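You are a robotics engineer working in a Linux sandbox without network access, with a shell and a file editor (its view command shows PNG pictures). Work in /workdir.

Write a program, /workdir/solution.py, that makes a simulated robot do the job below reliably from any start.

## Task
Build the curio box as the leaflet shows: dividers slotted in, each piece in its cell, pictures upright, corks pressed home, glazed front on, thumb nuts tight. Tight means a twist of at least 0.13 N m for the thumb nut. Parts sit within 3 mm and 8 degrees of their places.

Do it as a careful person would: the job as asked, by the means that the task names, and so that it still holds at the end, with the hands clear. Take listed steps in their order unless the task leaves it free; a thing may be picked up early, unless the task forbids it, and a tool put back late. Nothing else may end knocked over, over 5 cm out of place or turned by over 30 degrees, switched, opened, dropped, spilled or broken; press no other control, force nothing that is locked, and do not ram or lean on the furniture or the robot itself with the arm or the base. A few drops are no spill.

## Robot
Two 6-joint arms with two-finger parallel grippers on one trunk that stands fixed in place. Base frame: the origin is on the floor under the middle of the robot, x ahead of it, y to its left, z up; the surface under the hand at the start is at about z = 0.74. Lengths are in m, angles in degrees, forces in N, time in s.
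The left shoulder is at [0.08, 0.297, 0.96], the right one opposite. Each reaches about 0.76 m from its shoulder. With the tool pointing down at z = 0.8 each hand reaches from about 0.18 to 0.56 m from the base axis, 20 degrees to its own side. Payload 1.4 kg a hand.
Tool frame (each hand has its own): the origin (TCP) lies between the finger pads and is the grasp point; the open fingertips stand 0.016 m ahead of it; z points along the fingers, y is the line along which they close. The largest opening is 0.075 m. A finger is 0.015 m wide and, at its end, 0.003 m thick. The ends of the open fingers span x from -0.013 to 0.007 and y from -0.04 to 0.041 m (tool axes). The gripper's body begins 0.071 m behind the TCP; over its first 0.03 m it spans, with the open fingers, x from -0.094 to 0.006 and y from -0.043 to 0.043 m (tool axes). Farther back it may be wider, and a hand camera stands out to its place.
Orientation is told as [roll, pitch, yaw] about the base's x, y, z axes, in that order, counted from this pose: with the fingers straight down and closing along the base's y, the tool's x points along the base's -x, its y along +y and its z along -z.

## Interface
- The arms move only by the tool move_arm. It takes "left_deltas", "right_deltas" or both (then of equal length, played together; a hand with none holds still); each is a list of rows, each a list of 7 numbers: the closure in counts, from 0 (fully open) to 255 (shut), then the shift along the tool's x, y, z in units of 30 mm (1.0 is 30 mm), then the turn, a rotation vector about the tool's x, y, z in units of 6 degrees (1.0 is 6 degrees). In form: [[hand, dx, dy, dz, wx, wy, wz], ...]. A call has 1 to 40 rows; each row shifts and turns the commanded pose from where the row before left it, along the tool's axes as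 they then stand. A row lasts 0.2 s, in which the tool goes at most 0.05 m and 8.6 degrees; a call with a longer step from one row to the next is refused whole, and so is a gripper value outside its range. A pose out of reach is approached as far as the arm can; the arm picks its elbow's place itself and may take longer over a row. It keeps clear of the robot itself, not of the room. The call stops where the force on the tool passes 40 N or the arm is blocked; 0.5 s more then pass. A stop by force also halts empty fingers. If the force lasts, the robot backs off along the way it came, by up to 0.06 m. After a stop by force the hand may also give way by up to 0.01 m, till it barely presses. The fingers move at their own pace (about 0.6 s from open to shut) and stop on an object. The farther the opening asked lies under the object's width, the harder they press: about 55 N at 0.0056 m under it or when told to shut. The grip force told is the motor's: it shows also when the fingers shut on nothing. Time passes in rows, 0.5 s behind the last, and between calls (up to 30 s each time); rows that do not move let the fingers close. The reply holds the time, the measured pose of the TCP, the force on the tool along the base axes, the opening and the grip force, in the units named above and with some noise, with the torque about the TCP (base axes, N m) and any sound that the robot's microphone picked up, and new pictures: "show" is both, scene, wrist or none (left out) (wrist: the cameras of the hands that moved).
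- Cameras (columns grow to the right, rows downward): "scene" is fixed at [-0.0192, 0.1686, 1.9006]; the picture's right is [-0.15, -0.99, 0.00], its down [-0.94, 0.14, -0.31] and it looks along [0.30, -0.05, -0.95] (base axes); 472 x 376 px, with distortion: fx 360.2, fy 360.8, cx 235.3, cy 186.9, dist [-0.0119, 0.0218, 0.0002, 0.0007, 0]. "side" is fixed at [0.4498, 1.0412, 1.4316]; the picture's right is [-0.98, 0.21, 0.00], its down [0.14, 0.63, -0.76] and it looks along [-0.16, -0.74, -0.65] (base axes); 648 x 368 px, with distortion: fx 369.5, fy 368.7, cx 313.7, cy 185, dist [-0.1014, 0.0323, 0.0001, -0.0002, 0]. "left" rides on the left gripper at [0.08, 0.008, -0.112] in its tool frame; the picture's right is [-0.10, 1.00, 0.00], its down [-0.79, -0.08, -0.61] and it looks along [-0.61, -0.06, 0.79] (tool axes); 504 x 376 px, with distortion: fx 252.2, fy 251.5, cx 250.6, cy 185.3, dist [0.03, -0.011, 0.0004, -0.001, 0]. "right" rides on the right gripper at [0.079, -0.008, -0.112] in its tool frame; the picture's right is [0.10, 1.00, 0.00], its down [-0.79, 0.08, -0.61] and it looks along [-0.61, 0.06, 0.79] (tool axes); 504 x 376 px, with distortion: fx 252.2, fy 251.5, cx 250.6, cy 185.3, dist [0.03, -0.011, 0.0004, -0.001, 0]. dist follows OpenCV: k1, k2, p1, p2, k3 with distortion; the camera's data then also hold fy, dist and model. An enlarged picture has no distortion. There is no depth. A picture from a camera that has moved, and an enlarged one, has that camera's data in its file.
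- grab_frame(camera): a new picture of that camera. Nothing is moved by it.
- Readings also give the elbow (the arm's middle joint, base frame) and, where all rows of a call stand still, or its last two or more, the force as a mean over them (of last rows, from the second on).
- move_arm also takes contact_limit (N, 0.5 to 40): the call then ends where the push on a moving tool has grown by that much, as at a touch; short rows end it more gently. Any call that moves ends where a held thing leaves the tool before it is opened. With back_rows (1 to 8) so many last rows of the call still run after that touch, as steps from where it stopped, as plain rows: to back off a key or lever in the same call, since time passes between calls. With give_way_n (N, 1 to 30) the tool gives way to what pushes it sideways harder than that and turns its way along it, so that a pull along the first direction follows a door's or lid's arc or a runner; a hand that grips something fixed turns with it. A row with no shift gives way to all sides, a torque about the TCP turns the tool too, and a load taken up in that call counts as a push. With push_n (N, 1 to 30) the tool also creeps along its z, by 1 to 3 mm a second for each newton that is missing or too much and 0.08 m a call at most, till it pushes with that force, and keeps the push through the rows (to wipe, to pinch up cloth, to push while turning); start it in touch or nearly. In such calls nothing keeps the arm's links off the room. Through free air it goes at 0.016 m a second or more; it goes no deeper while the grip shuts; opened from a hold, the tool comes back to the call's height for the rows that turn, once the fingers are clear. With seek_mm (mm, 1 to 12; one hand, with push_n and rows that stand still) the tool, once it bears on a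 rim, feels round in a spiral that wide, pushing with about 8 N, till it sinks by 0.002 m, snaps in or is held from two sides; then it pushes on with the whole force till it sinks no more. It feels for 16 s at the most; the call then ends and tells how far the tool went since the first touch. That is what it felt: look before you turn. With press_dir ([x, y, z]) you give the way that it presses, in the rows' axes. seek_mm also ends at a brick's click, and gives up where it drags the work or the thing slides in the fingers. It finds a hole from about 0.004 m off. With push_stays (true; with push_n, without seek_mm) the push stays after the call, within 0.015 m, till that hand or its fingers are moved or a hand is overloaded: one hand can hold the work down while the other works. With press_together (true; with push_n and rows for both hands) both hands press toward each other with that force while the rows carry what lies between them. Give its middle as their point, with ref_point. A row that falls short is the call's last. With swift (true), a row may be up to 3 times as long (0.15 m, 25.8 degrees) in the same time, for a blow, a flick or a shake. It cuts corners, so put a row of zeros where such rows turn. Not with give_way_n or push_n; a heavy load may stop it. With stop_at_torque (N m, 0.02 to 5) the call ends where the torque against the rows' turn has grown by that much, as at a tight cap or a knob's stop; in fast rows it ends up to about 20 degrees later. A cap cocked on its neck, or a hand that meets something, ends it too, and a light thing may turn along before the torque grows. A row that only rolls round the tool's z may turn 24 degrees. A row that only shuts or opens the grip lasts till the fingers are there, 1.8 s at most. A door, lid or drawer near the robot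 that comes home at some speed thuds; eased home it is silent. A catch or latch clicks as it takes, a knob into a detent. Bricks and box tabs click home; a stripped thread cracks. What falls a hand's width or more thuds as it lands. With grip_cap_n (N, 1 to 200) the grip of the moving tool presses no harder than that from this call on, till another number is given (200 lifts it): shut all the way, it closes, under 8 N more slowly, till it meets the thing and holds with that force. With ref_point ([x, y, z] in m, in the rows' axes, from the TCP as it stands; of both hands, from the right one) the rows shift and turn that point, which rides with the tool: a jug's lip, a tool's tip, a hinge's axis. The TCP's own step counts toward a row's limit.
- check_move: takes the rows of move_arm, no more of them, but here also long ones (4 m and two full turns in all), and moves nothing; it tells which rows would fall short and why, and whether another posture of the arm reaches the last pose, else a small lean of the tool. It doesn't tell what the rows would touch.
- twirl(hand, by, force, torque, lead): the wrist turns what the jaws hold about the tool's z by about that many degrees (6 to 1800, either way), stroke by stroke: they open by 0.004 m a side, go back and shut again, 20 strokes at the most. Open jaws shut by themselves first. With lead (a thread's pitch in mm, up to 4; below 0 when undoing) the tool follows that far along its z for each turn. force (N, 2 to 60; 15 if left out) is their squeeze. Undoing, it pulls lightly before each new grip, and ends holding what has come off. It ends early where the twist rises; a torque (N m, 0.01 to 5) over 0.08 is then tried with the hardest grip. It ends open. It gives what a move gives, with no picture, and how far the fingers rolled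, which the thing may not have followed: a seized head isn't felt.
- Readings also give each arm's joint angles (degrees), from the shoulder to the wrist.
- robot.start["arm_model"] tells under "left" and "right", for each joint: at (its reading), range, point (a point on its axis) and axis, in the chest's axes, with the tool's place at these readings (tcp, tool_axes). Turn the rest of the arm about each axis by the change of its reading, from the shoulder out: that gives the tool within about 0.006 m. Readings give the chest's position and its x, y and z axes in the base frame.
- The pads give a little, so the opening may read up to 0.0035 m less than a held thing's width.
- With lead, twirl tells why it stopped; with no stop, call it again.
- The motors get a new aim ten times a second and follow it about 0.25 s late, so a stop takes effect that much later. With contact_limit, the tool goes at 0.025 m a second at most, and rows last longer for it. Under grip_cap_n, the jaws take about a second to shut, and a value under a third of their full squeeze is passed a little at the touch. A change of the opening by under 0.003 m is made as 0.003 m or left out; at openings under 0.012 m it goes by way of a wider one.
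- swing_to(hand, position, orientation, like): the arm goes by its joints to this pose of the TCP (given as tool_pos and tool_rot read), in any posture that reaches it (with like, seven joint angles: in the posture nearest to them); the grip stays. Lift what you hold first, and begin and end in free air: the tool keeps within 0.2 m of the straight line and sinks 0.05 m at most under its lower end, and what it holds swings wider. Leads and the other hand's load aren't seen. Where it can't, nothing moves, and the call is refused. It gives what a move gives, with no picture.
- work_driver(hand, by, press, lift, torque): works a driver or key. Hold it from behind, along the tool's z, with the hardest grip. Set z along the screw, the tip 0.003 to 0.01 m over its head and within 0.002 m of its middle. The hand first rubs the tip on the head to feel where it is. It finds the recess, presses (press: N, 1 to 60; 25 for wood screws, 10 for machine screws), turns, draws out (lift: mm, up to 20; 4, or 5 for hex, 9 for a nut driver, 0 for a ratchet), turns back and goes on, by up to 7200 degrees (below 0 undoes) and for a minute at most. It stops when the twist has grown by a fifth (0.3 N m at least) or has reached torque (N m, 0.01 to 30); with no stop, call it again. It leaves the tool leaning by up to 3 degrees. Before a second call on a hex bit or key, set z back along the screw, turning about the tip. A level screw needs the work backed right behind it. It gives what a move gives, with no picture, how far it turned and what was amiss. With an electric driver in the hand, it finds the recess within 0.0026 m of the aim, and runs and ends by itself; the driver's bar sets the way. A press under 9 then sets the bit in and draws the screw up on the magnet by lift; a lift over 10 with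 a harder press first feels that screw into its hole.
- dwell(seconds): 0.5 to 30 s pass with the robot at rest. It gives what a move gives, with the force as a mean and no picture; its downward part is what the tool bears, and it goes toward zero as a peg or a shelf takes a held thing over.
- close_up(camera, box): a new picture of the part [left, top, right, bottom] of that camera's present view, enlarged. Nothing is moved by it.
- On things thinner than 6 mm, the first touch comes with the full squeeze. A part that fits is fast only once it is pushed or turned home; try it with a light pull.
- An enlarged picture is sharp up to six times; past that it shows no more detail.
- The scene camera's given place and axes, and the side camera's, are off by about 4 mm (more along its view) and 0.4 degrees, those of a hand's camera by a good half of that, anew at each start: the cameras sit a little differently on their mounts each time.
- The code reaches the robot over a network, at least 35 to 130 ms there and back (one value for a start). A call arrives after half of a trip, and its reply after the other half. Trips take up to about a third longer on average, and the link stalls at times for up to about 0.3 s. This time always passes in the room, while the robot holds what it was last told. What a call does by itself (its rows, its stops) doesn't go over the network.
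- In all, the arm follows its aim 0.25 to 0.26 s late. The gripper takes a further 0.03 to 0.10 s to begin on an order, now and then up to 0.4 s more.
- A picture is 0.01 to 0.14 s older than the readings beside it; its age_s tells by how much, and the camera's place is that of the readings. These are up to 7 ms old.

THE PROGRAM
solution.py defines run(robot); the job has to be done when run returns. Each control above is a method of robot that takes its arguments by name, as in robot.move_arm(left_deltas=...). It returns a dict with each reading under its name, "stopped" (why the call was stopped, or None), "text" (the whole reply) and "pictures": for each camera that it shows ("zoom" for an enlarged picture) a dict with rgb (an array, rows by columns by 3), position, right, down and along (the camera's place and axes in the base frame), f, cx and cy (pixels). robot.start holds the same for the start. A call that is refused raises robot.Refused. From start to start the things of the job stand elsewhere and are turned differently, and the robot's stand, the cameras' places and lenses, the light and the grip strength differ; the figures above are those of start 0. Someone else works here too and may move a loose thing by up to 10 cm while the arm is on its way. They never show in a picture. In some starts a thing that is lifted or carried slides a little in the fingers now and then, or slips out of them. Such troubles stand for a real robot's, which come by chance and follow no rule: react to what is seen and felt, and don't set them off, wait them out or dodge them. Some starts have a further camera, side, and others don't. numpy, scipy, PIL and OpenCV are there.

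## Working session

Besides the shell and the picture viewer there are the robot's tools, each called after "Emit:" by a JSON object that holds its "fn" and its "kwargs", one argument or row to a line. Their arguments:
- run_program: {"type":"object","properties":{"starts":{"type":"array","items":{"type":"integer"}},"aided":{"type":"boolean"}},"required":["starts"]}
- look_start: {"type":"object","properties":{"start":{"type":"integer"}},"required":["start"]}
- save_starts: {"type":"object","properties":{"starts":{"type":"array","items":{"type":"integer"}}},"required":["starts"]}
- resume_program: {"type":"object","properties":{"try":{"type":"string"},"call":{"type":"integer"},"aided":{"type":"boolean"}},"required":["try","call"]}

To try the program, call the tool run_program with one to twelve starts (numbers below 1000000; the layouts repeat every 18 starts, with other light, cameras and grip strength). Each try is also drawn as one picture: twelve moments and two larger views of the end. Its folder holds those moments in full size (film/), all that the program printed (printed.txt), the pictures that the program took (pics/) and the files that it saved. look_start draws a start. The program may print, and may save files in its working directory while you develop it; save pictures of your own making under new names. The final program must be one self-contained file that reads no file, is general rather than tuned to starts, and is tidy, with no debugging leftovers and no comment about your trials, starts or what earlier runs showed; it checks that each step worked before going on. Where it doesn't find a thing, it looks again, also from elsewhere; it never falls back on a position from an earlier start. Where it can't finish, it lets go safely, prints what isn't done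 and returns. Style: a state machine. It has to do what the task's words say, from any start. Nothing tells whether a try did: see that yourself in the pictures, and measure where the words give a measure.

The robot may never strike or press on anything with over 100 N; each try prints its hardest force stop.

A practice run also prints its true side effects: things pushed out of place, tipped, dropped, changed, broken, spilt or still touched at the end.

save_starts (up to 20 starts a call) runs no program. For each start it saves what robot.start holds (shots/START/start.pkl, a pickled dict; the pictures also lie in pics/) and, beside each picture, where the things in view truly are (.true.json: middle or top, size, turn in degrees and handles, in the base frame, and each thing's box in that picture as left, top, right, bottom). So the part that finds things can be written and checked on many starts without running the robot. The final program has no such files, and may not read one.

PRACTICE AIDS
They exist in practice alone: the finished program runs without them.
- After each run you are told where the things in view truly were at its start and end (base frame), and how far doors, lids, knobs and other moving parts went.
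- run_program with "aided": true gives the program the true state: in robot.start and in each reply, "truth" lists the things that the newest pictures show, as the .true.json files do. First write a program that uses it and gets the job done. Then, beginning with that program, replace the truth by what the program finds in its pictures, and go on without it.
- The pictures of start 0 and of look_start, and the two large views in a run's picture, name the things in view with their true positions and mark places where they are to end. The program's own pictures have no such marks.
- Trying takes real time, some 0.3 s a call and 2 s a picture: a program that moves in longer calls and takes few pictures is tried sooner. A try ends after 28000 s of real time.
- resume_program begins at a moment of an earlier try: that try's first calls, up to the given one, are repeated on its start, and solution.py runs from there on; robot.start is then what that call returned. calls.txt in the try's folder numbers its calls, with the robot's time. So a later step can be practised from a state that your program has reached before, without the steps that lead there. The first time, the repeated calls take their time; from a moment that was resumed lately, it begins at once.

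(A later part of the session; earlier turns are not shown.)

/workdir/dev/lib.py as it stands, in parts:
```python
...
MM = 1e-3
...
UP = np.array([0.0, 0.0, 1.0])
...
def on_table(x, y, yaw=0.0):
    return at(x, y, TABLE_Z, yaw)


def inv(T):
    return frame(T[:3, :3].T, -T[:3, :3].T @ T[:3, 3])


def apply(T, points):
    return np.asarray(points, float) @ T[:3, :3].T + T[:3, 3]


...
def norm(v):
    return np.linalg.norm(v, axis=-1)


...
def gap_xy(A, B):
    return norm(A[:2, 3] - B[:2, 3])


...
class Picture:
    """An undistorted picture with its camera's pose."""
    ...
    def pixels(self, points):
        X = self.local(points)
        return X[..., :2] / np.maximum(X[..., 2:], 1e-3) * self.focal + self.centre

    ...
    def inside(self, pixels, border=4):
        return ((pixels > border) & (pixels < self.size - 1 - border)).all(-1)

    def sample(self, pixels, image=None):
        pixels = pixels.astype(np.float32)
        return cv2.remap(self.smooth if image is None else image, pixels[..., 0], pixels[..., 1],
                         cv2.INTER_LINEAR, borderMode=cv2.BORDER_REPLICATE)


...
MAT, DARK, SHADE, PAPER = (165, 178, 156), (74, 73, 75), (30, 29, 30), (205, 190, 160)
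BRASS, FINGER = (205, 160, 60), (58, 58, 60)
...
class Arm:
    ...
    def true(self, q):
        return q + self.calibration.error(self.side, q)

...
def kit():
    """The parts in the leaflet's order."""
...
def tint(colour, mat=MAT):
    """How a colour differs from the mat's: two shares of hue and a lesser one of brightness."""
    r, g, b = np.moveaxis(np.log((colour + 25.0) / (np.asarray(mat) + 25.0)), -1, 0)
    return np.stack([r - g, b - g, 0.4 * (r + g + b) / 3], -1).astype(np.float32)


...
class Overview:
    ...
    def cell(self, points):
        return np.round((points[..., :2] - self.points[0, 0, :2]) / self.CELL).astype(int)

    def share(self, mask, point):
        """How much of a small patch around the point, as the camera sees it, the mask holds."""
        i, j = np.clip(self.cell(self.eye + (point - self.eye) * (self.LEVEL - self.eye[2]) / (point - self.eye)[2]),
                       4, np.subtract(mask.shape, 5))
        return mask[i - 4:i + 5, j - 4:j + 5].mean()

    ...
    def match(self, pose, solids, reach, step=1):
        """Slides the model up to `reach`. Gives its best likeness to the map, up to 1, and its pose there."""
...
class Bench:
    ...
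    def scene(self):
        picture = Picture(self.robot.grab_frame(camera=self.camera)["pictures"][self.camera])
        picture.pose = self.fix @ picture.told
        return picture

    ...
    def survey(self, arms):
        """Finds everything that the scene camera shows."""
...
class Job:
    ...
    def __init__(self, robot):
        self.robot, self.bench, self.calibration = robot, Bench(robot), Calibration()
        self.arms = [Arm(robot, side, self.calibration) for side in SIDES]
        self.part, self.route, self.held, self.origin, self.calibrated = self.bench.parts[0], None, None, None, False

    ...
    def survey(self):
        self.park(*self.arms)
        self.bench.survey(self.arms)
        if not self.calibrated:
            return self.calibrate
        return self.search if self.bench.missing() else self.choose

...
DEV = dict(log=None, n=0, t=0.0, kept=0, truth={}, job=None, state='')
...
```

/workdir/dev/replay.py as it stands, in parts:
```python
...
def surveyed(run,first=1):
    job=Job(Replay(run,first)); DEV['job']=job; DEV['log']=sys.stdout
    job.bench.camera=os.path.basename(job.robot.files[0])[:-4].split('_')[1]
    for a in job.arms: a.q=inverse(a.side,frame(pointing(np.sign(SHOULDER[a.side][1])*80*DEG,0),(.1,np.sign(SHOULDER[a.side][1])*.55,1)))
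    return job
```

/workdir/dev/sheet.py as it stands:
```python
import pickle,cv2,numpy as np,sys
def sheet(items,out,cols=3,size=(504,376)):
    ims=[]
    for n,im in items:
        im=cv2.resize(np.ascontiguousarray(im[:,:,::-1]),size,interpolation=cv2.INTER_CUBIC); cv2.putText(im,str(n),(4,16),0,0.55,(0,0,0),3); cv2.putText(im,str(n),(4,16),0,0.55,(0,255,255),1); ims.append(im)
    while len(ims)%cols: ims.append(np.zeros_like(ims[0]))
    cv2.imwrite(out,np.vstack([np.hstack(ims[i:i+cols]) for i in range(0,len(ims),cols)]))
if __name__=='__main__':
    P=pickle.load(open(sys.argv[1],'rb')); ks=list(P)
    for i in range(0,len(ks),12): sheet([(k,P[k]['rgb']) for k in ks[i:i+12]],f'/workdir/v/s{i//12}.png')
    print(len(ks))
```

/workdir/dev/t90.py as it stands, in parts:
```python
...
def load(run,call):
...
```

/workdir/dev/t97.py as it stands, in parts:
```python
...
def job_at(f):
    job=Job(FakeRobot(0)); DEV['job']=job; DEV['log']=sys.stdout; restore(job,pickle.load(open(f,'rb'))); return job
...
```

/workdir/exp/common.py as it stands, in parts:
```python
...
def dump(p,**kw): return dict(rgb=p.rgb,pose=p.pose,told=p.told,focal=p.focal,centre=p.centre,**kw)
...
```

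```bash
cd /workdir/dev && cat > t110.py <<'EOF'
from t97 import *
from sheet import sheet
items=[]
for run,ck in (('059_start2016','0048_search'),('059_start2021','0050_search')):
    job=job_at(f'/workdir/runs/{run}/ck/{ck}.pkl'); b=job.bench
    d=json.load(open(f'/workdir/runs/{run}/pics/004_scene.json')); print({k:d[k] for k in ('position','along')})
    im=cv2.imread(f'/workdir/runs/{run}/pics/004_scene.png')[...,::-1]
    p=Picture({**d,'rgb':im}); p.pose=b.fix@p.told
    big=cv2.resize(p.rgb,None,fx=2,fy=2,interpolation=cv2.INTER_CUBIC)
    for u in p.pixels(b.unseen): cv2.circle(big,(int(u[0]*2+1),int(u[1]*2+1)),1,(255,0,0),-1)
    cv2.polylines(big,[(p.pixels(b.mat)*2).astype(np.int32)],True,(0,0,255),1)
    for q in b.parts:
        if q.pose is not None and q.small:
            u=p.pixels(apply(q.pose,q.middle)); cv2.circle(big,(int(u[0]*2+1),int(u[1]*2+1)),11,(255,0,255),1)
    items.append(big); print(b.leaflet[:2,3]/MM)
h=max(i.shape[0] for i in items)
cv2.imwrite('/workdir/v/a.png',np.hstack([np.pad(i,((0,h-i.shape[0]),(0,0),(0,0))) for i in items])[...,::-1])
EOF
python3 t110.py; python3 - <<'EOF'
import json,glob
for s in (0,5):
    for f in glob.glob(f'/workdir/shots/{s}/pics/*scene.true.json'):
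        d=json.load(open(f)); 
        for t in (d if isinstance(d,list) else d.get('things')): 
            if 'nut' in t['name']: print(s,t['name'],t.get('centre'))
EOF
```

```text
{'position': [0.5248, -0.0001, 1.9226], 'along': [-0.1603, 0.1401, -0.9771]}
[444.6 287.4]
{'position': [0.6774, 0.3332, 1.8794], 'along': [-0.2123, -0.2816, -0.9357]}
[598.2 137.1]
```

View /workdir/v/a.png

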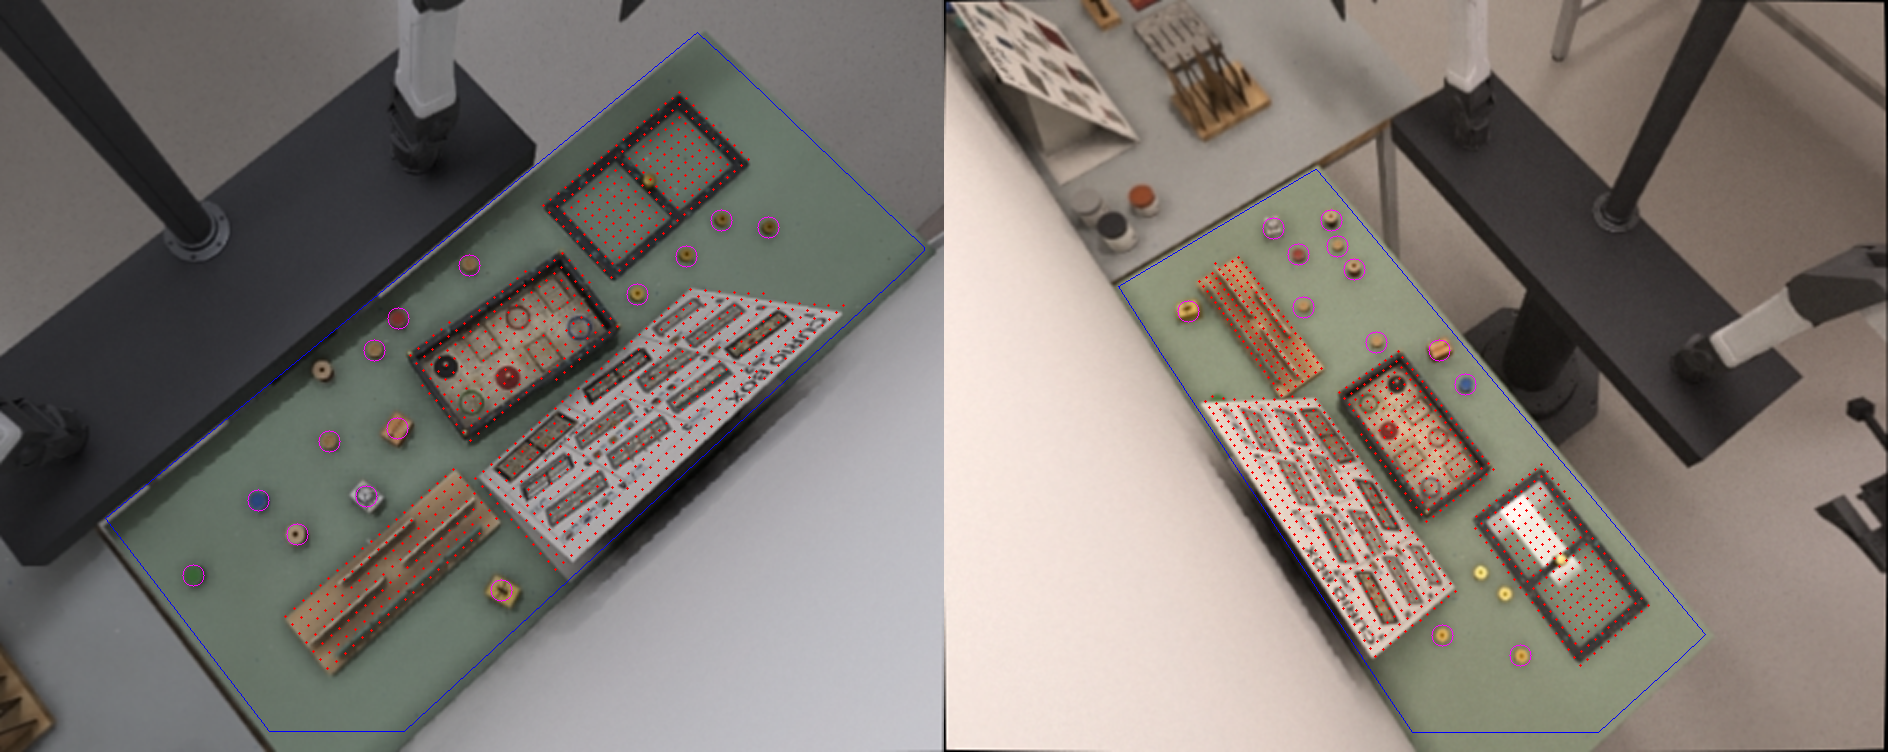

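```bash
cd /workdir/dev && cat replay.py | head -40; cat t90.py | head -30; cat tools.py | head -40; ls *.py | tr '\n' ' '
```

```text
from tools import *
from PIL import Image
def picdata(f):
    d=json.load(open(f[:-4]+'.json')); d['rgb']=np.array(Image.open(f).convert('RGB')); return d
class Replay:
    def __init__(s,run,first=1):
        s.start=pickle.load(open('/workdir/shots/0/start.pkl','rb')); s.files=[f for f in sorted(glob.glob(f'/workdir/runs/{run}/pics/*.png'),key=lambda f:int(os.path.basename(f).split('_')[0])) if int(os.path.basename(f).split('_')[0])>=first]
    def grab_frame(s,camera):
        f=s.files.pop(0); assert camera in f,f; return {'pictures':{camera:picdata(f)}}
    def close_up(s,camera,box):
        f=s.files.pop(0); assert 'zoom' in f,f; return {'pictures':{'zoom':picdata(f)}}
def surveyed(run,first=1):
    job=Job(Replay(run,first)); DEV['job']=job; DEV['log']=sys.stdout
    job.bench.camera=os.path.basename(job.robot.files[0])[:-4].split('_')[1]
    for a in job.arms: a.q=inverse(a.side,frame(pointing(np.sign(SHOULDER[a.side][1])*80*DEG,0),(.1,np.sign(SHOULDER[a.side][1])*.55,1)))
    return job
# dataset of hover pictures: compare ways to find the small part's pose
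from t85 import *
def events(runs):
    for d in sorted(sum((glob.glob(f'/workdir/runs/{r}*') for r in runs),[])):
        B=open(d+'/log.txt').read().split('\n== ')
        for b,nx in zip(B,B[1:]):
            h=re.match(r'approach (.*?) call (\d+)',b)
            if not h or 'divider' in h.group(1) or 'front' in h.group(1) or '  locate' not in b: continue
            close=float((re.findall(r'  close ([\d.]+)',b) or [0])[0]); g=re.match(r'(grip|drag) .*? call (\d+)',nx)
            yield os.path.basename(d),h.group(1),int(h.group(2)),close,g and f'{d}/ck/{int(g.group(2)):04d}_{g.group(1)}.pkl'
def load(run,call):
    robot=Replay(run,first_pic(run,call)-1); job=Job(robot); DEV['job']=job; DEV['log']=open('/dev/null','w'); CONFIG['max']=-1
    ck=pickle.load(open(f'/workdir/runs/{run}/ck/{call:04d}_approach.pkl','rb')); ck['bench'].pop('empty',None); restore(job,ck)
    arm=job.route.arm; data=robot.grab_frame(arm.side)['pictures'][arm.side]; p=Picture(data)
    arm.reading=p.told@inv(job.calibration.mounts[arm.side]); arm.q=inverse(arm.side,arm.reading); p.pose=arm.camera
    arm.width=0 if job.route.deed=='drag' else job.part.opening(job.route.touch)
    def fake(camera,box):
        l,t,r,b=box; W,H=p.size; s=W/(r-l)
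        M=np.array([[s,0,(0.5-l)*s-.5],[0,s,(0.5-t)*s-.5]]); rgb=cv2.warpAffine(p.rgb,M,(int(W),int(H)),flags=cv2.INTER_CUBIC)
        return {'pictures':{'zoom':dict(rgb=rgb,f=p.focal[0]*s,fy=p.focal[1]*s,cx=(p.centre[0]+.5-l)*s,cy=(p.centre[1]+.5-t)*s,position=data['position'],right=data['right'],down=data['down'],along=data['along'])}}
    robot.close_up=fake; arm.picture=lambda:p
    return job,arm,p
if __name__=='__main__':
    out=[]
    for run,name,call,close,nx in events(sys.argv[1:]):
        try: job,arm,p=load(run,call)
        except Exception as e: print(run,call,repr(e)); continue
        b=job.bench; part=job.part; ref=None
        if close>.62 and nx: d=pickle.load(open(nx,'rb')); ref=d['parts'][d['part']]['pose']
        here=levelled(part.pose)
import sys; sys.path.insert(0,'/workdir/dev')
from lib import *; import pickle,json,glob,time
from sheet import sheet
np.set_printoptions(precision=1,suppress=True,linewidth=200)
def mk(d):
    p=Picture.__new__(Picture); p.__dict__.update(d); p.grains={}; p.size=np.array(p.rgb.shape[1::-1]); p.smooth=cv2.GaussianBlur(p.rgb.astype(np.float32),(0,0),.7); return p
def load(f): return {k:mk(v) for k,v in pickle.load(open(f,'rb')).items()}
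def overlay(p,pose,solids,scen,k=1,im=None,col=(255,0,0),blind=False):
    im=cv2.resize(p.rgb,None,fx=k,fy=k,interpolation=cv2.INTER_CUBIC) if im is None else im
    e=Edges(p,pose,solids,scen,blind)
    for u in (p.pixels(apply(pose,e.points))+.5)*k-.5: cv2.circle(im,(int(round(u[0]*8)),int(round(u[1]*8))),11,col,-1,cv2.LINE_AA,3)
    return im
def mmdeg(T):
    v=untwist(T); return np.r_[v[:3]/MM,v[3:]/DEG]
from scipy.optimize import least_squares
def bundle(fn,G,free,groups,widths=(8,5,3,2,2),gs=2.0,blind=False):
    """groups: [pictures,pose,scenery,sigma(6)] ; poses are updated in place"""
    G=dict(G); G0=dict(G); n=len(free); P0=[g[1] for g in groups]
    for w in widths:
        S=fn(G); SS=[fn({**G,k:G[k]+1e-5}) for k in free]; R=[];J=[];W=[]
        for i,g in enumerate(groups):
            for p in g[0]:
                e=Edges(p,g[1],S,g[2],blind)
                if not len(e.points): continue
                e.measure(g[1],w); r,sl=e.linearise(g[1],g[1]); j=np.zeros((len(r),n+6*len(groups))); j[:,n+6*i:n+6*i+6]=sl*g[3]; eye=apply(inv(g[1]),p.pose[:3,3])
                for a,s in enumerate(SS):
                    q=np.vstack([o.edges(eye)[0] for o in s]); j[:,a]=((q[e.index]-e.points)*sl[:,:3]).sum(1)/1e-5
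                R.append(r);J.append(j);W.append(e.weight)
        r,J,W=np.concatenate(R),np.vstack(J),np.concatenate(W); pr=np.r_[np.full(n,gs**-2),np.ones(6*len(groups))]
        x0=np.r_[[G[k]-G0[k] for k in free],np.concatenate([untwist(inv(a)@g[1])/g[3] for a,g in zip(P0,groups)])]; x=0*x0
        for it in range(5):
            V=W/(1+((r-J@x)/(.4*w/(1+.5*it)+.2))**2)**2; H=J.T@(J*V[:,None])+np.diag(pr); x=np.linalg.solve(H,J.T@(V*r)-pr*x0)
        for a,k in enumerate(free): G[k]+=x[a]
        for i,g in enumerate(groups): g[1]=g[1]@twist(x[n+6*i:n+6*i+6]*g[3])
    print({k:round(float(G[k]),2) for k in free},'inl',np.mean((np.abs(r-J@x)<1)&(W>.3)).round(2),len(r)); return G
def truths(s):
    T={}
    for cam in ('scene','side','left','right'):
        j=json.load(open(f'/workdir/shots/{s}/pics/000_{cam}.true.json'))
        for t in (j if isinstance(j,list) else j['things']):
ak.py base.py casem.py e1.py e2.py ed.py hooks.py kin.py lib.py names.py pinch.py plot.py probe_plate.py replay.py sab1.py sheet.py show.py sim.py stat.py t1.py t10.py t100.py t101.py t102.py t103.py t104.py t105.py t106.py t107.py t108.py t109.py t11.py t110.py t12.py t13.py t14.py t15.py t16.py t17.py t18.py t19.py t2.py t20.py t21.py t22.py t23.py t24.py t25.py t26.py t27.py t28.py t29.py t3.py t30.py t31.py t32.py t33.py t34.py t35.py t36.py t37.py t38.py t39.py t4.py t40.py t41.py t42.py t43.py t44.py t45.py t46.py t47.py t48.py t49.py t5.py t50.py t51.py t52.py t53.py t54.py t55.py t56.py t57.py t58.py t59.py t6.py t60.py t61.py t62.py t63.py t64.py t65.py t66.py t67.py t68.py t69.py t7.py t70.py t71.py t72.py t73.py t74.py t75.py t76.py t77.py t78.py t79.py t8.py t80.py t81.py t82.py t83.py t84.py t85.py t86.py t87.py t88.py t89.py t9.py t90.py t91.py t92.py t93.py t94.py t95.py t96.py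 t97.py t98.py t99.py td.py tools.py tr.py vis.py x1.py x2.py 
```

```bash
cd /workdir/dev && cat > t111.py <<'EOF'
from replay import *
import lib
os.makedirs('/tmp/views',exist_ok=True)
for d in sorted(glob.glob('/workdir/runs/05[0149]_start*'))[int(sys.argv[1])::2]:
    run=os.path.basename(d)
    try:
        first=min(int(os.path.basename(f).split('_')[0]) for f in glob.glob(d+'/pics/*.png') if not os.path.basename(f).startswith('000'))
        job=surveyed(run,first); DEV['log']=open('/dev/null','w'); b=job.bench; got=[]
        b.assign=lambda view,parts: got.append(view)
        b.survey(job.arms)
        # places where small parts were first verified by a hand camera
        cks=sorted(glob.glob(d+'/ck/*.pkl')); last=pickle.load(open(cks[-1],'rb')); cal=[c for c in cks if 'calibrate' in c]
        fix=last['bench']['fix']@inv(b.fix)
        places=[(inv(fix)@p,n) for p,n in last['bench']['checked'] if n]
        v=got[0]
        for p in v.pictures: p.smooth=p.smooth.astype(np.float16)
        pickle.dump(dict(view=v,places=places,mat=b.mat),open(f'/tmp/views/{run}.pkl','wb')); print(run,len(places),flush=True)
    except Exception as e: print(run,repr(e))
EOF
(python3 t111.py 0 > /tmp/a.txt &); python3 t111.py 1 > /tmp/b.txt; sleep 8; cat /tmp/a.txt /tmp/b.txt | tr '\n' ';'; du -sh /tmp/views
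```

```text
050_start47 KeyError('checked');050_start57 KeyError('checked');050_start59 KeyError('checked');050_start61 KeyError('checked');050_start66 KeyError('checked');050_start68 KeyError('checked');051_start47 18;051_start57 18;051_start67 18;051_start73 12;051_start80 18;051_start88 21;054_start1998 18;054_start2000 18;054_start2002 0;054_start2004 31;054_start2007 0;054_start2014 21;059_start2016 7;059_start2018 18;059_start2020 21;059_start2022 18;059_start2024 18;059_start2026 17;050_start54 KeyError('checked');050_start58 KeyError('checked');050_start60 KeyError('checked');050_start64 KeyError('checked');050_start67 KeyError('checked');050_start69 KeyError('checked');051_start54 19;051_start58 18;051_start69 18;051_start74 18;051_start81 0;051_start89 8;054_start1999 17;054_start2001 19;054_start2003 20;054_start2005 26;054_start2010 18;054_start2015 20;059_start2017 17;059_start2019 18;059_start2021 18;059_start2023 18;059_start2025 17;059_start2027 18;1.4G	/tmp/views
```

```bash
cd /workdir/dev && cat > t112.py <<'EOF'
from tools import *
def getview(run):
    d=pickle.load(open(f'/tmp/views/{run}.pkl','rb')); v=d['view']
    for p in v.pictures: p.smooth=p.smooth.astype(np.float32)
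    return v,d
if __name__=='__main__':
    parts=[p for p in kit() if p.small]; models={p.name:p.solids for p in parts}; items=[]
    for run,pts in (('059_start2016',[(.189,.007)]),('059_start2021',[(.56,.40),(.56,.45)])):
        v,d=getview(run)
        foreign=(~v.bare&v.seen).astype(np.uint8); foreign=cv2.morphologyEx(foreign,cv2.MORPH_CLOSE,np.ones((3,3)))
        depth=cv2.GaussianBlur(cv2.distanceTransform(foreign,cv2.DIST_L2,5),(0,0),2)*v.CELL
        im=np.clip(128+v.tints*200,0,255).astype(np.uint8)*v.seen[...,None]
        im[foreign==0]//=2
        for i,j in np.argwhere((depth>3.5*MM)&(depth==cv2.dilate(depth,np.ones((15,15))))):
            cv2.circle(im,(int(j),int(i)),2,(255,0,0),-1); here=on_table(*v.points[i,j,:2])
            if min(norm(np.array(p)-here[:2,3]) for p in pts)<.07:
                print(run,here[:2,3]/MM,round(depth[i,j]/MM,1),{n:round(v.match(here,s,.012)[0],2) for n,s in models.items() if 'block' not in n},v.tints[i-4,j]*100,v.tints[i+3,j]*100)
        items.append(im)
    print(tint(np.array(BRASS,float))*100,BRASS,MAT)
    cv2.imwrite('/workdir/v/a.png',np.vstack(items)[...,::-1])
EOF
python3 t112.py
```

```text
059_start2016 [166.5 -24. ] 18.7 {'blue jar': 0.2, 'red jar': 0.27, 'green jar': 0.24, 'cork': 0.15, 'red reel': 0.19, 'black reel': 0.33, 'thumb nut': 0.18} [  1.5  -0.9 -29.1] [  0.1  -2.5 -24.5]
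059_start2016 [166.5  55.5] 18.7 {'blue jar': 0.2, 'red jar': 0.27, 'green jar': 0.25, 'cork': 0.16, 'red reel': 0.19, 'black reel': 0.36, 'thumb nut': 0.18} [  1.9  -1.  -22.3] [  0.3  -2.9 -23.6]
059_start2016 [166.5  57. ] 18.7 {'blue jar': 0.2, 'red jar': 0.27, 'green jar': 0.25, 'cork': 0.16, 'red reel': 0.19, 'black reel': 0.37, 'thumb nut': 0.18} [  1.8  -1.  -22.9] [  0.7  -2.7 -23.4]
059_start2016 [166.5  58.5] 18.7 {'blue jar': 0.2, 'red jar': 0.27, 'green jar': 0.25, 'cork': 0.16, 'red reel': 0.2, 'black reel': 0.37, 'thumb nut': 0.18} [  1.1  -1.1 -24.4] [  1.1  -2.8 -23.4]
059_start2016 [166.5  60. ] 18.7 {'blue jar': 0.21, 'red jar': 0.27, 'green jar': 0.25, 'cork': 0.16, 'red reel': 0.2, 'black reel': 0.38, 'thumb nut': 0.18} [  1.4  -0.8 -25.3] [  0.8  -3.1 -23.6]
059_start2016 [166.5  61.5] 18.7 {'blue jar': 0.21, 'red jar': 0.27, 'green jar': 0.25, 'cork': 0.16, 'red reel': 0.2, 'black reel': 0.38, 'thumb nut': 0.18} [  1.8  -1.1 -25.1] [  0.8  -3.4 -23.7]
059_start2016 [166.5  63. ] 18.7 {'blue jar': 0.21, 'red jar': 0.27, 'green jar': 0.25, 'cork': 0.16, 'red reel': 0.2, 'black reel': 0.38, 'thumb nut': 0.18} [  1.9  -0.8 -24.3] [  0.5  -3.4 -23.6]
059_start2016 [166.5  64.5] 18.7 {'blue jar': 0.21, 'red jar': 0.27, 'green jar': 0.25, 'cork': 0.16, 'red reel': 0.2, 'black reel': 0.38, 'thumb nut': 0.18} [  2.2  -0.  -23. ] [  0.5  -3.1 -23.3]
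059_start2016 [166.5  66. ] 18.7 {'blue jar': 0.21, 'red jar': 0.27, 'green jar': 0.25, 'cork': 0.16, 'red reel': 0.2, 'black reel': 0.37, 'thumb nut': 0.18} [  2.4   0.5 -23. ] [  0.5  -3.  -23.3]
059_start2016 [166.5  67.5] 18.7 {'blue jar': 0.21, 'red jar': 0.27, 'green jar': 0.25, 'cork': 0.16, 'red reel': 0.2, 'black reel': 0.37, 'thumb nut': 0.18} [  2.8   0.6 -23.6] [  0.6  -2.9 -23.4]
059_start2016 [166.5  69. ] 18.7 {'blue jar': 0.21, 'red jar': 0.27, 'green jar': 0.25, 'cork': 0.16, 'red reel': 0.2, 'black reel': 0.37, 'thumb nut': 0.18} [  3.    1.  -24.6] [  0.6  -2.9 -23.2]
059_start2016 [166.5  70.5] 18.7 {'blue jar': 0.21, 'red jar': 0.27, 'green jar': 0.25, 'cork': 0.16, 'red reel': 0.2, 'black reel': 0.37, 'thumb nut': 0.18} [  2.7   1.1 -25.6] [  0.5  -3.4 -23.3]
059_start2016 [166.5  72. ] 18.7 {'blue jar': 0.21, 'red jar': 0.27, 'green jar': 0.25, 'cork': 0.16, 'red reel': 0.2, 'black reel': 0.38, 'thumb nut': 0.18} [  2.4   1.  -25.4] [  0.6  -3.2 -23.2]
059_start2016 [169.5  12. ] 21.5 {'blue jar': 0.17, 'red jar': 0.5, 'green jar': 0.17, 'cork': 0.56, 'red reel': 0.42, 'black reel': 0.36, 'thumb nut': 0.39} [  1.8  -2.1 -27.9] [ 19.6  -7.6 -13.1]
059_start2021 [538.5 397.5] 7.8 {'blue jar': -0.06, 'red jar': 0.15, 'green jar': 0.11, 'cork': 0.48, 'red reel': 0.3, 'black reel': 0.38, 'thumb nut': 0.33} [ 4.6 -5.9 10.2] [  3.9 -10.3   9.5]
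059_start2021 [577.5 486. ] 8.4 {'blue jar': -0.15, 'red jar': 0.28, 'green jar': 0.44, 'cork': 0.77, 'red reel': 0.35, 'black reel': 0.44, 'thumb nut': 0.87} [ 13.7 -44.    1.8] [ 15.  -45.7   1.2]
[ 28.4 -66.3  -8.8] (205, 160, 60) (165, 178, 156)
```

View /workdir/v/a.png

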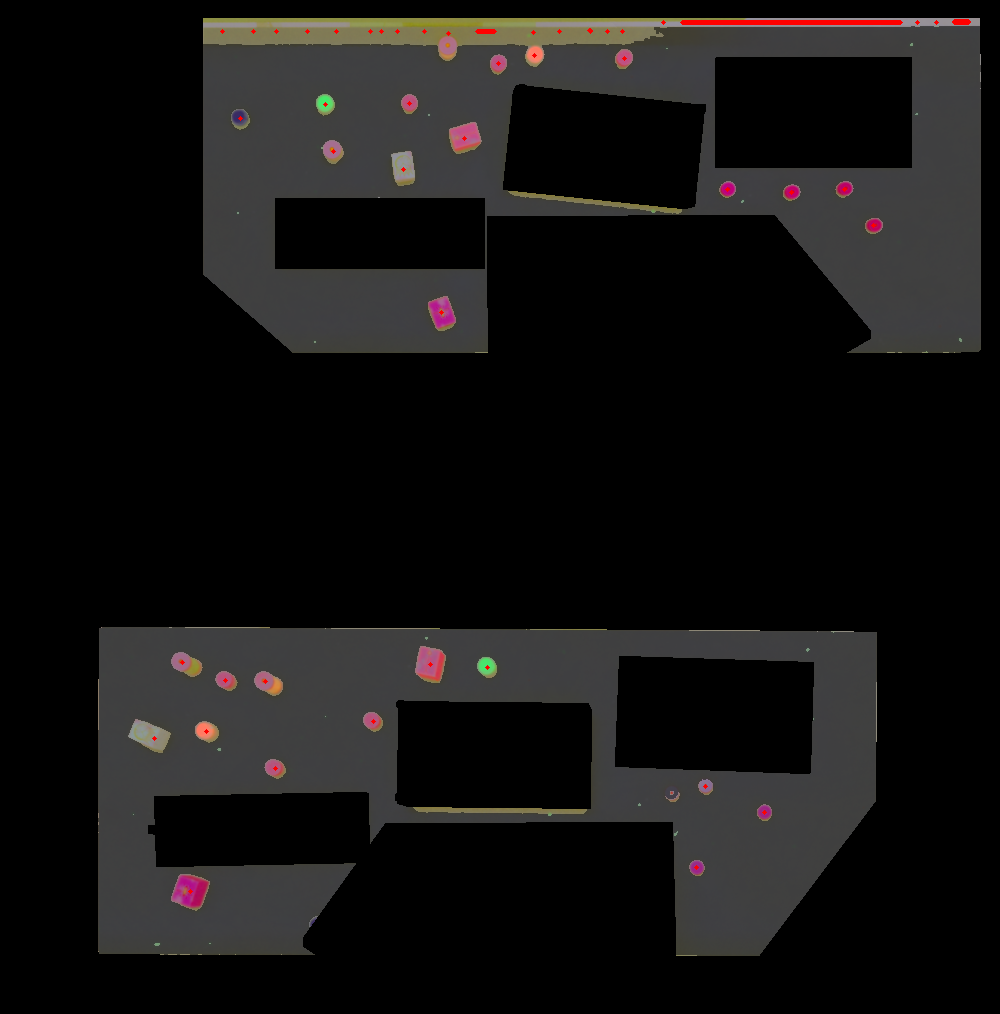

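```bash
cd /workdir/dev && cat > t113.py <<'EOF'
from t112 import *
for f in sorted(glob.glob('/tmp/views/*.pkl')):
    run=os.path.basename(f)[:-4]; v,d=getview(run)
    top=np.zeros(v.seen.shape,np.float32); 
    whole=v.pictures[0].sample(v.pictures[0].pixels(v.points)); raw=whole.copy()
    for t in v.pictures[1:]:
        px=t.pixels(v.points); ins=t.inside(px,1); raw[ins]=t.sample(px)[ins]
    sat=(np.sort(raw,-1)[...,1]>245)&v.seen; sat1=(raw.max(-1)>245)&v.seen
    out=[]; done=[]
    for p,n in d['places']:
        if any(gap_xy(p,q)<.01 for q in done): continue
        done.append(p); s=v.share(sat,p[:3,3]+UP*.015); s1=v.share(sat1,p[:3,3]+UP*.015)
        if s1>.1: out.append((n,round(s,2),round(s1,2)))
    print(run,'mat',np.median(raw[v.bare],axis=0),np.percentile(raw[v.bare].max(-1),99.5).round(),sat.sum(),out)
    if '2021' in run:
        for pt in ((.5385,.3975),(.55,.345)):
            i,j=v.cell(np.array(pt)); print(raw[i-4:i+5:2,j], whole[i-4:i+5:4,j])
EOF
python3 t113.py | cut -c1-220; grep -v "surprise\|kept" ../runs/059_start2017/log.txt | head -70 | cut -c1-170
```

```text
051_start47 mat [165.9 180.6 158.2] 197.0 9 [('black reel', np.float64(0.0), np.float64(0.59)), ('bee block', np.float64(0.0), np.float64(0.16)), ('fish block', np.float64(0.0), np.float64(0.3))]
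051_start54 mat [145.5 159.5 145.7] 172.0 0 []
051_start57 mat [149.2 170.  151.2] 186.0 0 []
051_start58 mat [134.2 146.1 128. ] 160.0 0 []
051_start67 mat [140.5 163.  150.8] 178.0 1 []
051_start69 mat [170.5 186.7 167.1] 202.0 16 [('bee block', np.float64(0.0), np.float64(0.11)), ('fish block', np.float64(0.0), np.float64(0.35))]
051_start73 mat [143.6 155.9 134.1] 167.0 0 []
051_start74 mat [145.1 160.7 147.1] 187.0 0 []
051_start80 mat [156.  172.9 159.5] 192.0 7 []
051_start81 mat [148.2 166.9 148.1] 182.0 0 []
051_start88 mat [163.1 176.1 152.2] 190.0 0 []
051_start89 mat [154.6 169.6 145.4] 186.0 0 []
054_start1998 mat [143.3 144.4 120.1] 158.0 0 []
054_start1999 mat [141.3 155.9 141.5] 169.0 0 []
054_start2000 mat [170.5 179.3 149.2] 223.0 10 [('black reel', np.float64(0.0), np.float64(0.23)), ('bee block', np.float64(0.0), np.float64(0.35)), ('fish block', np.float64(0.0), np.float64(0.52))]
054_start2001 mat [169.3 179.5 154.4] 196.0 21 [('black reel', np.float64(0.0), np.float64(0.49)), ('fish block', np.float64(0.0), np.float64(0.17)), ('thumb nut', np.float64(0.0), np.float64(0.59))]
054_start2002 mat [141.5 152.7 133.2] 167.0 0 []
054_start2003 mat [141.8 153.7 134. ] 167.0 0 []
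054_start2004 mat [145.1 161.6 146.6] 189.0 0 []
054_start2005 mat [178.1 193.5 169.4] 211.0 77 [('cork', np.float64(0.0), np.float64(0.35)), ('cork', np.float64(0.0), np.float64(0.41)), ('red reel', np.float64(0.0), np.float64(0.33)), ('black reel', np.float64(0.0), n
054_start2007 mat [198.1 210.  177.3] 255.0 291 []
054_start2010 mat [136.1 151.6 136.6] 165.0 0 []
054_start2014 mat [155.6 163.9 135.8] 177.0 0 []
054_start2015 mat [160.  170.5 148.9] 188.0 0 []
059_start2016 mat [127.8 142.  129.7] 161.0 0 []
059_start2017 mat [150.8 157.5 130.9] 171.0 0 []
059_start2018 mat [156.7 176.  150.1] 210.0 33 [('watch block', np.float64(0.05), np.float64(0.2))]
059_start2019 mat [154.2 168.9 153.8] 186.0 6 []
059_start2020 mat [159.2 172.1 150.3] 187.0 0 []
059_start2021 mat [184.1 189.2 160.5] 208.0 145 [('cork', np.float64(0.0), np.float64(0.19)), ('cork', np.float64(0.0), np.float64(0.19)), ('cork', np.float64(0.0), np.float64(0.19)), ('red reel', np.float64(0.0), np.flo
[[254.5 247.  197.2]
 [116.8  93.6  51.9]
 [ 96.8  74.   35.3]
 [252.8 245.8 190.3]
 [254.5 247.7 187. ]] [[224.2 197.5 108.3]
 [214.5 185.9  90.6]
 [207.4 184.1 106.4]]
[[250.1 241.1 208.3]
 [129.9 111.2  78.9]
 [196.3 183.4 156. ]
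 [254.7 247.1 210. ]
 [245.1 237.1 199.9]] [[224.4 206.6 118.7]
 [225.2 203.9 111.4]
 [203.1 185.5 114.9]]
059_start2022 mat [155.8 173.8 154.2] 191.0 6 []
059_start2023 mat [161.4 169.8 153.2] 184.0 0 [('fish block', np.float64(0.0), np.float64(0.19))]
059_start2024 mat [160.3 171.2 152.7] 185.0 2 [('bee block', np.float64(0.0), np.float64(0.21))]
059_start2025 mat [183.8 188.1 158.9] 253.0 61 [('cork', np.float64(0.0), np.float64(0.52)), ('cork', np.float64(0.0), np.float64(0.6)), ('red reel', np.float64(0.0), np.float64(0.54)), ('black reel', np.float64(0.0), np
059_start2026 mat [147.8 162.2 144.4] 178.0 0 []
059_start2027 mat [147.  156.  134.6] 171.0 0 []
== survey long divider call 0 t 0 cpu 0 mem 106
find_case 0.84 0.72 [-1.2 -1.2 -5.5 | -0.0 -0.0 0.3] [-1.2 -1.2 -5.5 | -0.0 -0.0 0.3]
leaflet [103.4 148.2]
assign 15 () [0.7 0.8 0.9]
== calibrate long divider call 16 t 8 cpu 4 mem 241
  view 0 0.54 209 [15.0 20.1 23.9 | -5.7 1.0 6.0]
  view 0 0.47 113 [21.5 9.4 21.9 | 7.5 4.2 0.0]
  view 0 0.50 511 [8.0 -0.1 3.1 | 2.4 -0.9 -0.6]
  view 0 0.35 523 [1.1 17.0 20.2 | -10.1 0.4 4.9]
  view 0 0.32 379 [-10.1 23.2 -3.9 | -4.2 1.0 5.5]
  view 0 0.33 577 [-17.0 16.9 -8.7 | -1.3 -0.5 6.6]
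  view 0 0.65 306 [15.2 2.3 2.7 | 3.7 0.2 0.8]
  view 0 0.48 309 [15.0 13.3 12.9 | 7.3 1.8 3.4]
  view 0 0.55 187 [9.7 8.5 6.6 | -3.8 13.2 4.5]
  view 0 0.63 169 [7.1 28.7 15.1 | -1.5 7.8 0.4]
  view 0 0.49 193 [-0.2 17.6 12.4 | -0.5 5.4 -3.6]
  view 0 0.59 231 [16.9 -2.5 13.3 | 3.9 3.4 3.8]
TROUBLE long divider the left camera doesn't show the case
== recover long divider call 52 t 88 cpu 12 mem 241
== survey long divider call 53 t 95 cpu 12 mem 241
find_case 0.84 0.73 [-1.2 -1.2 -0.0 | -0.0 -0.0 1.0] [-0.0 -0.0 -0.0 | -0.0 -0.0 -0.0]
assign 15 () [0.8 0.9 0.9]
== calibrate long divider call 67 t 95 cpu 15 mem 247
  view 0 0.42 262 [11.8 14.2 21.0 | -6.5 2.8 4.5]
  view 0 0.42 120 [20.8 13.5 12.9 | 9.8 7.1 -2.0]
  view 0 0.51 522 [8.6 -0.1 2.6 | 2.6 -0.8 -0.5]
  view 0 0.26 519 [-1.1 13.0 22.0 | -11.2 1.0 2.7]
  view 0 0.31 360 [-13.7 20.6 -3.4 | -4.5 2.5 5.4]
  view 0 0.61 577 [-22.5 13.2 -1.7 | -6.3 3.1 4.7]
  view 0 0.65 303 [12.7 0.2 3.9 | 2.7 0.3 1.6]
  fingers 0.99 [-0.5 3.4 -4.3 | -0.0 -0.0 0.0]
  view 1 0.56 424 [14.8 6.1 4.6 | 3.4 -1.2 -1.2]
  view 1 0.59 339 [1.5 11.3 12.0 | -0.4 5.3 1.1]
  view 1 0.52 266 [3.9 17.6 4.8 | -1.6 1.8 -0.4]
  view 1 0.85 556 [1.0 15.1 -9.1 | 2.3 2.4 -3.6]
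  fingers 0.81 [0.2 -0.1 -0.4 | 0.0 -0.0 0.0]
  view 2 0.81 611 [-0.9 2.3 -2.3 | 0.3 -0.5 0.2]
  fingers 0.96 [0.2 -0.4 -0.2 | -0.0 -0.0 0.0]
TROUBLE long divider the left camera doesn't show the case
== recover long divider call 102 t 172 cpu 22 mem 247
== survey long divider call 103 t 179 cpu 22 mem 247
find_case 0.84 0.72 [-1.2 -1.2 -0.0 | -0.0 -0.0 1.0] [-0.0 0.0 -0.0 | -0.0 -0.0 0.0]
assign 15 () [0.8 0.9 0.9]
== calibrate long divider call 117 t 179 cpu 25 mem 247
  view 0 0.88 716 [2.4 8.5 -2.5 | -0.3 -0.1 -0.0]
  fingers 0.62 [0.2 -0.3 -0.1 | -0.0 -0.0 -0.0]
  view 1 0.81 539 [-2.0 -0.4 0.2 | -0.1 -0.1 -0.1]
  fingers 0.87 [0.1 -0.1 -0.2 | 0.0 -0.0 0.0]
  view 2 0.91 593 [0.6 1.2 -0.0 | 0.4 -0.0 0.0]
  fingers 0.83 [0.1 -0.2 -0.0 | -0.0 -0.0 0.0]
  view 3 0.83 537 [1.5 -1.0 -1.9 | 0.2 -0.1 0.0]
  fingers 0.63 [-0.0 -0.3 -0.1 | 0.0 -0.0 -0.0]
  view 4 0.86 607 [0.4 0.2 -0.6 | 0.1 0.2 -0.1]
  fingers 0.56 [-0.1 -0.2 0.1 | -0.0 0.0 0.0]
  view 5 0.83 625 [0.1 0.3 -0.8 | 0.1 0.0 -0.1]
  fingers 0.74 [-0.1 -0.2 0.3 | -0.0 0.0 0.0]
  view 6 0.87 547 [-0.3 -0.7 0.4 | 0.2 -0.2 0.2]
  fingers 0.95 [0.0 -0.1 0.0 | -0.0 -0.0 0.0]
  view 0 0.87 732 [-5.6 1.8 3.6 | 0.2 1.0 0.6]
  fingers 0.68 [-0.1 -1.2 0.1 | -0.0 -0.0 0.0]
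  view 1 0.87 492 [0.8 -0.6 0.5 | -0.2 -0.0 0.2]
  fingers 0.92 [-0.3 -0.1 0.4 | -0.0 0.0 0.0]
  view 2 0.84 492 [-0.2 -0.8 -0.1 | -0.0 -0.1 0.1]
  fingers 0.83 [-0.1 -0.0 0.3 | -0.0 -0.0 0.0]
  view 3 0.85 558 [-0.5 0.1 -0.7 | -0.2 -0.3 0.1]
  fingers 0.85 [-0.1 -0.1 0.1 | -0.0 0.0 0.0]
  view 4 0.86 490 [-0.4 0.2 0.3 | -0.0 -0.1 0.2]
  fingers 0.69 [0.0 -0.1 -0.1 | -0.0 -0.0 0.0]
  view 5 0.87 526 [0.5 -0.4 0.1 | -0.1 0.2 0.0]
  fingers 0.59 [0.1 -0.1 -0.1 | -0.0 0.0 0.0]
```

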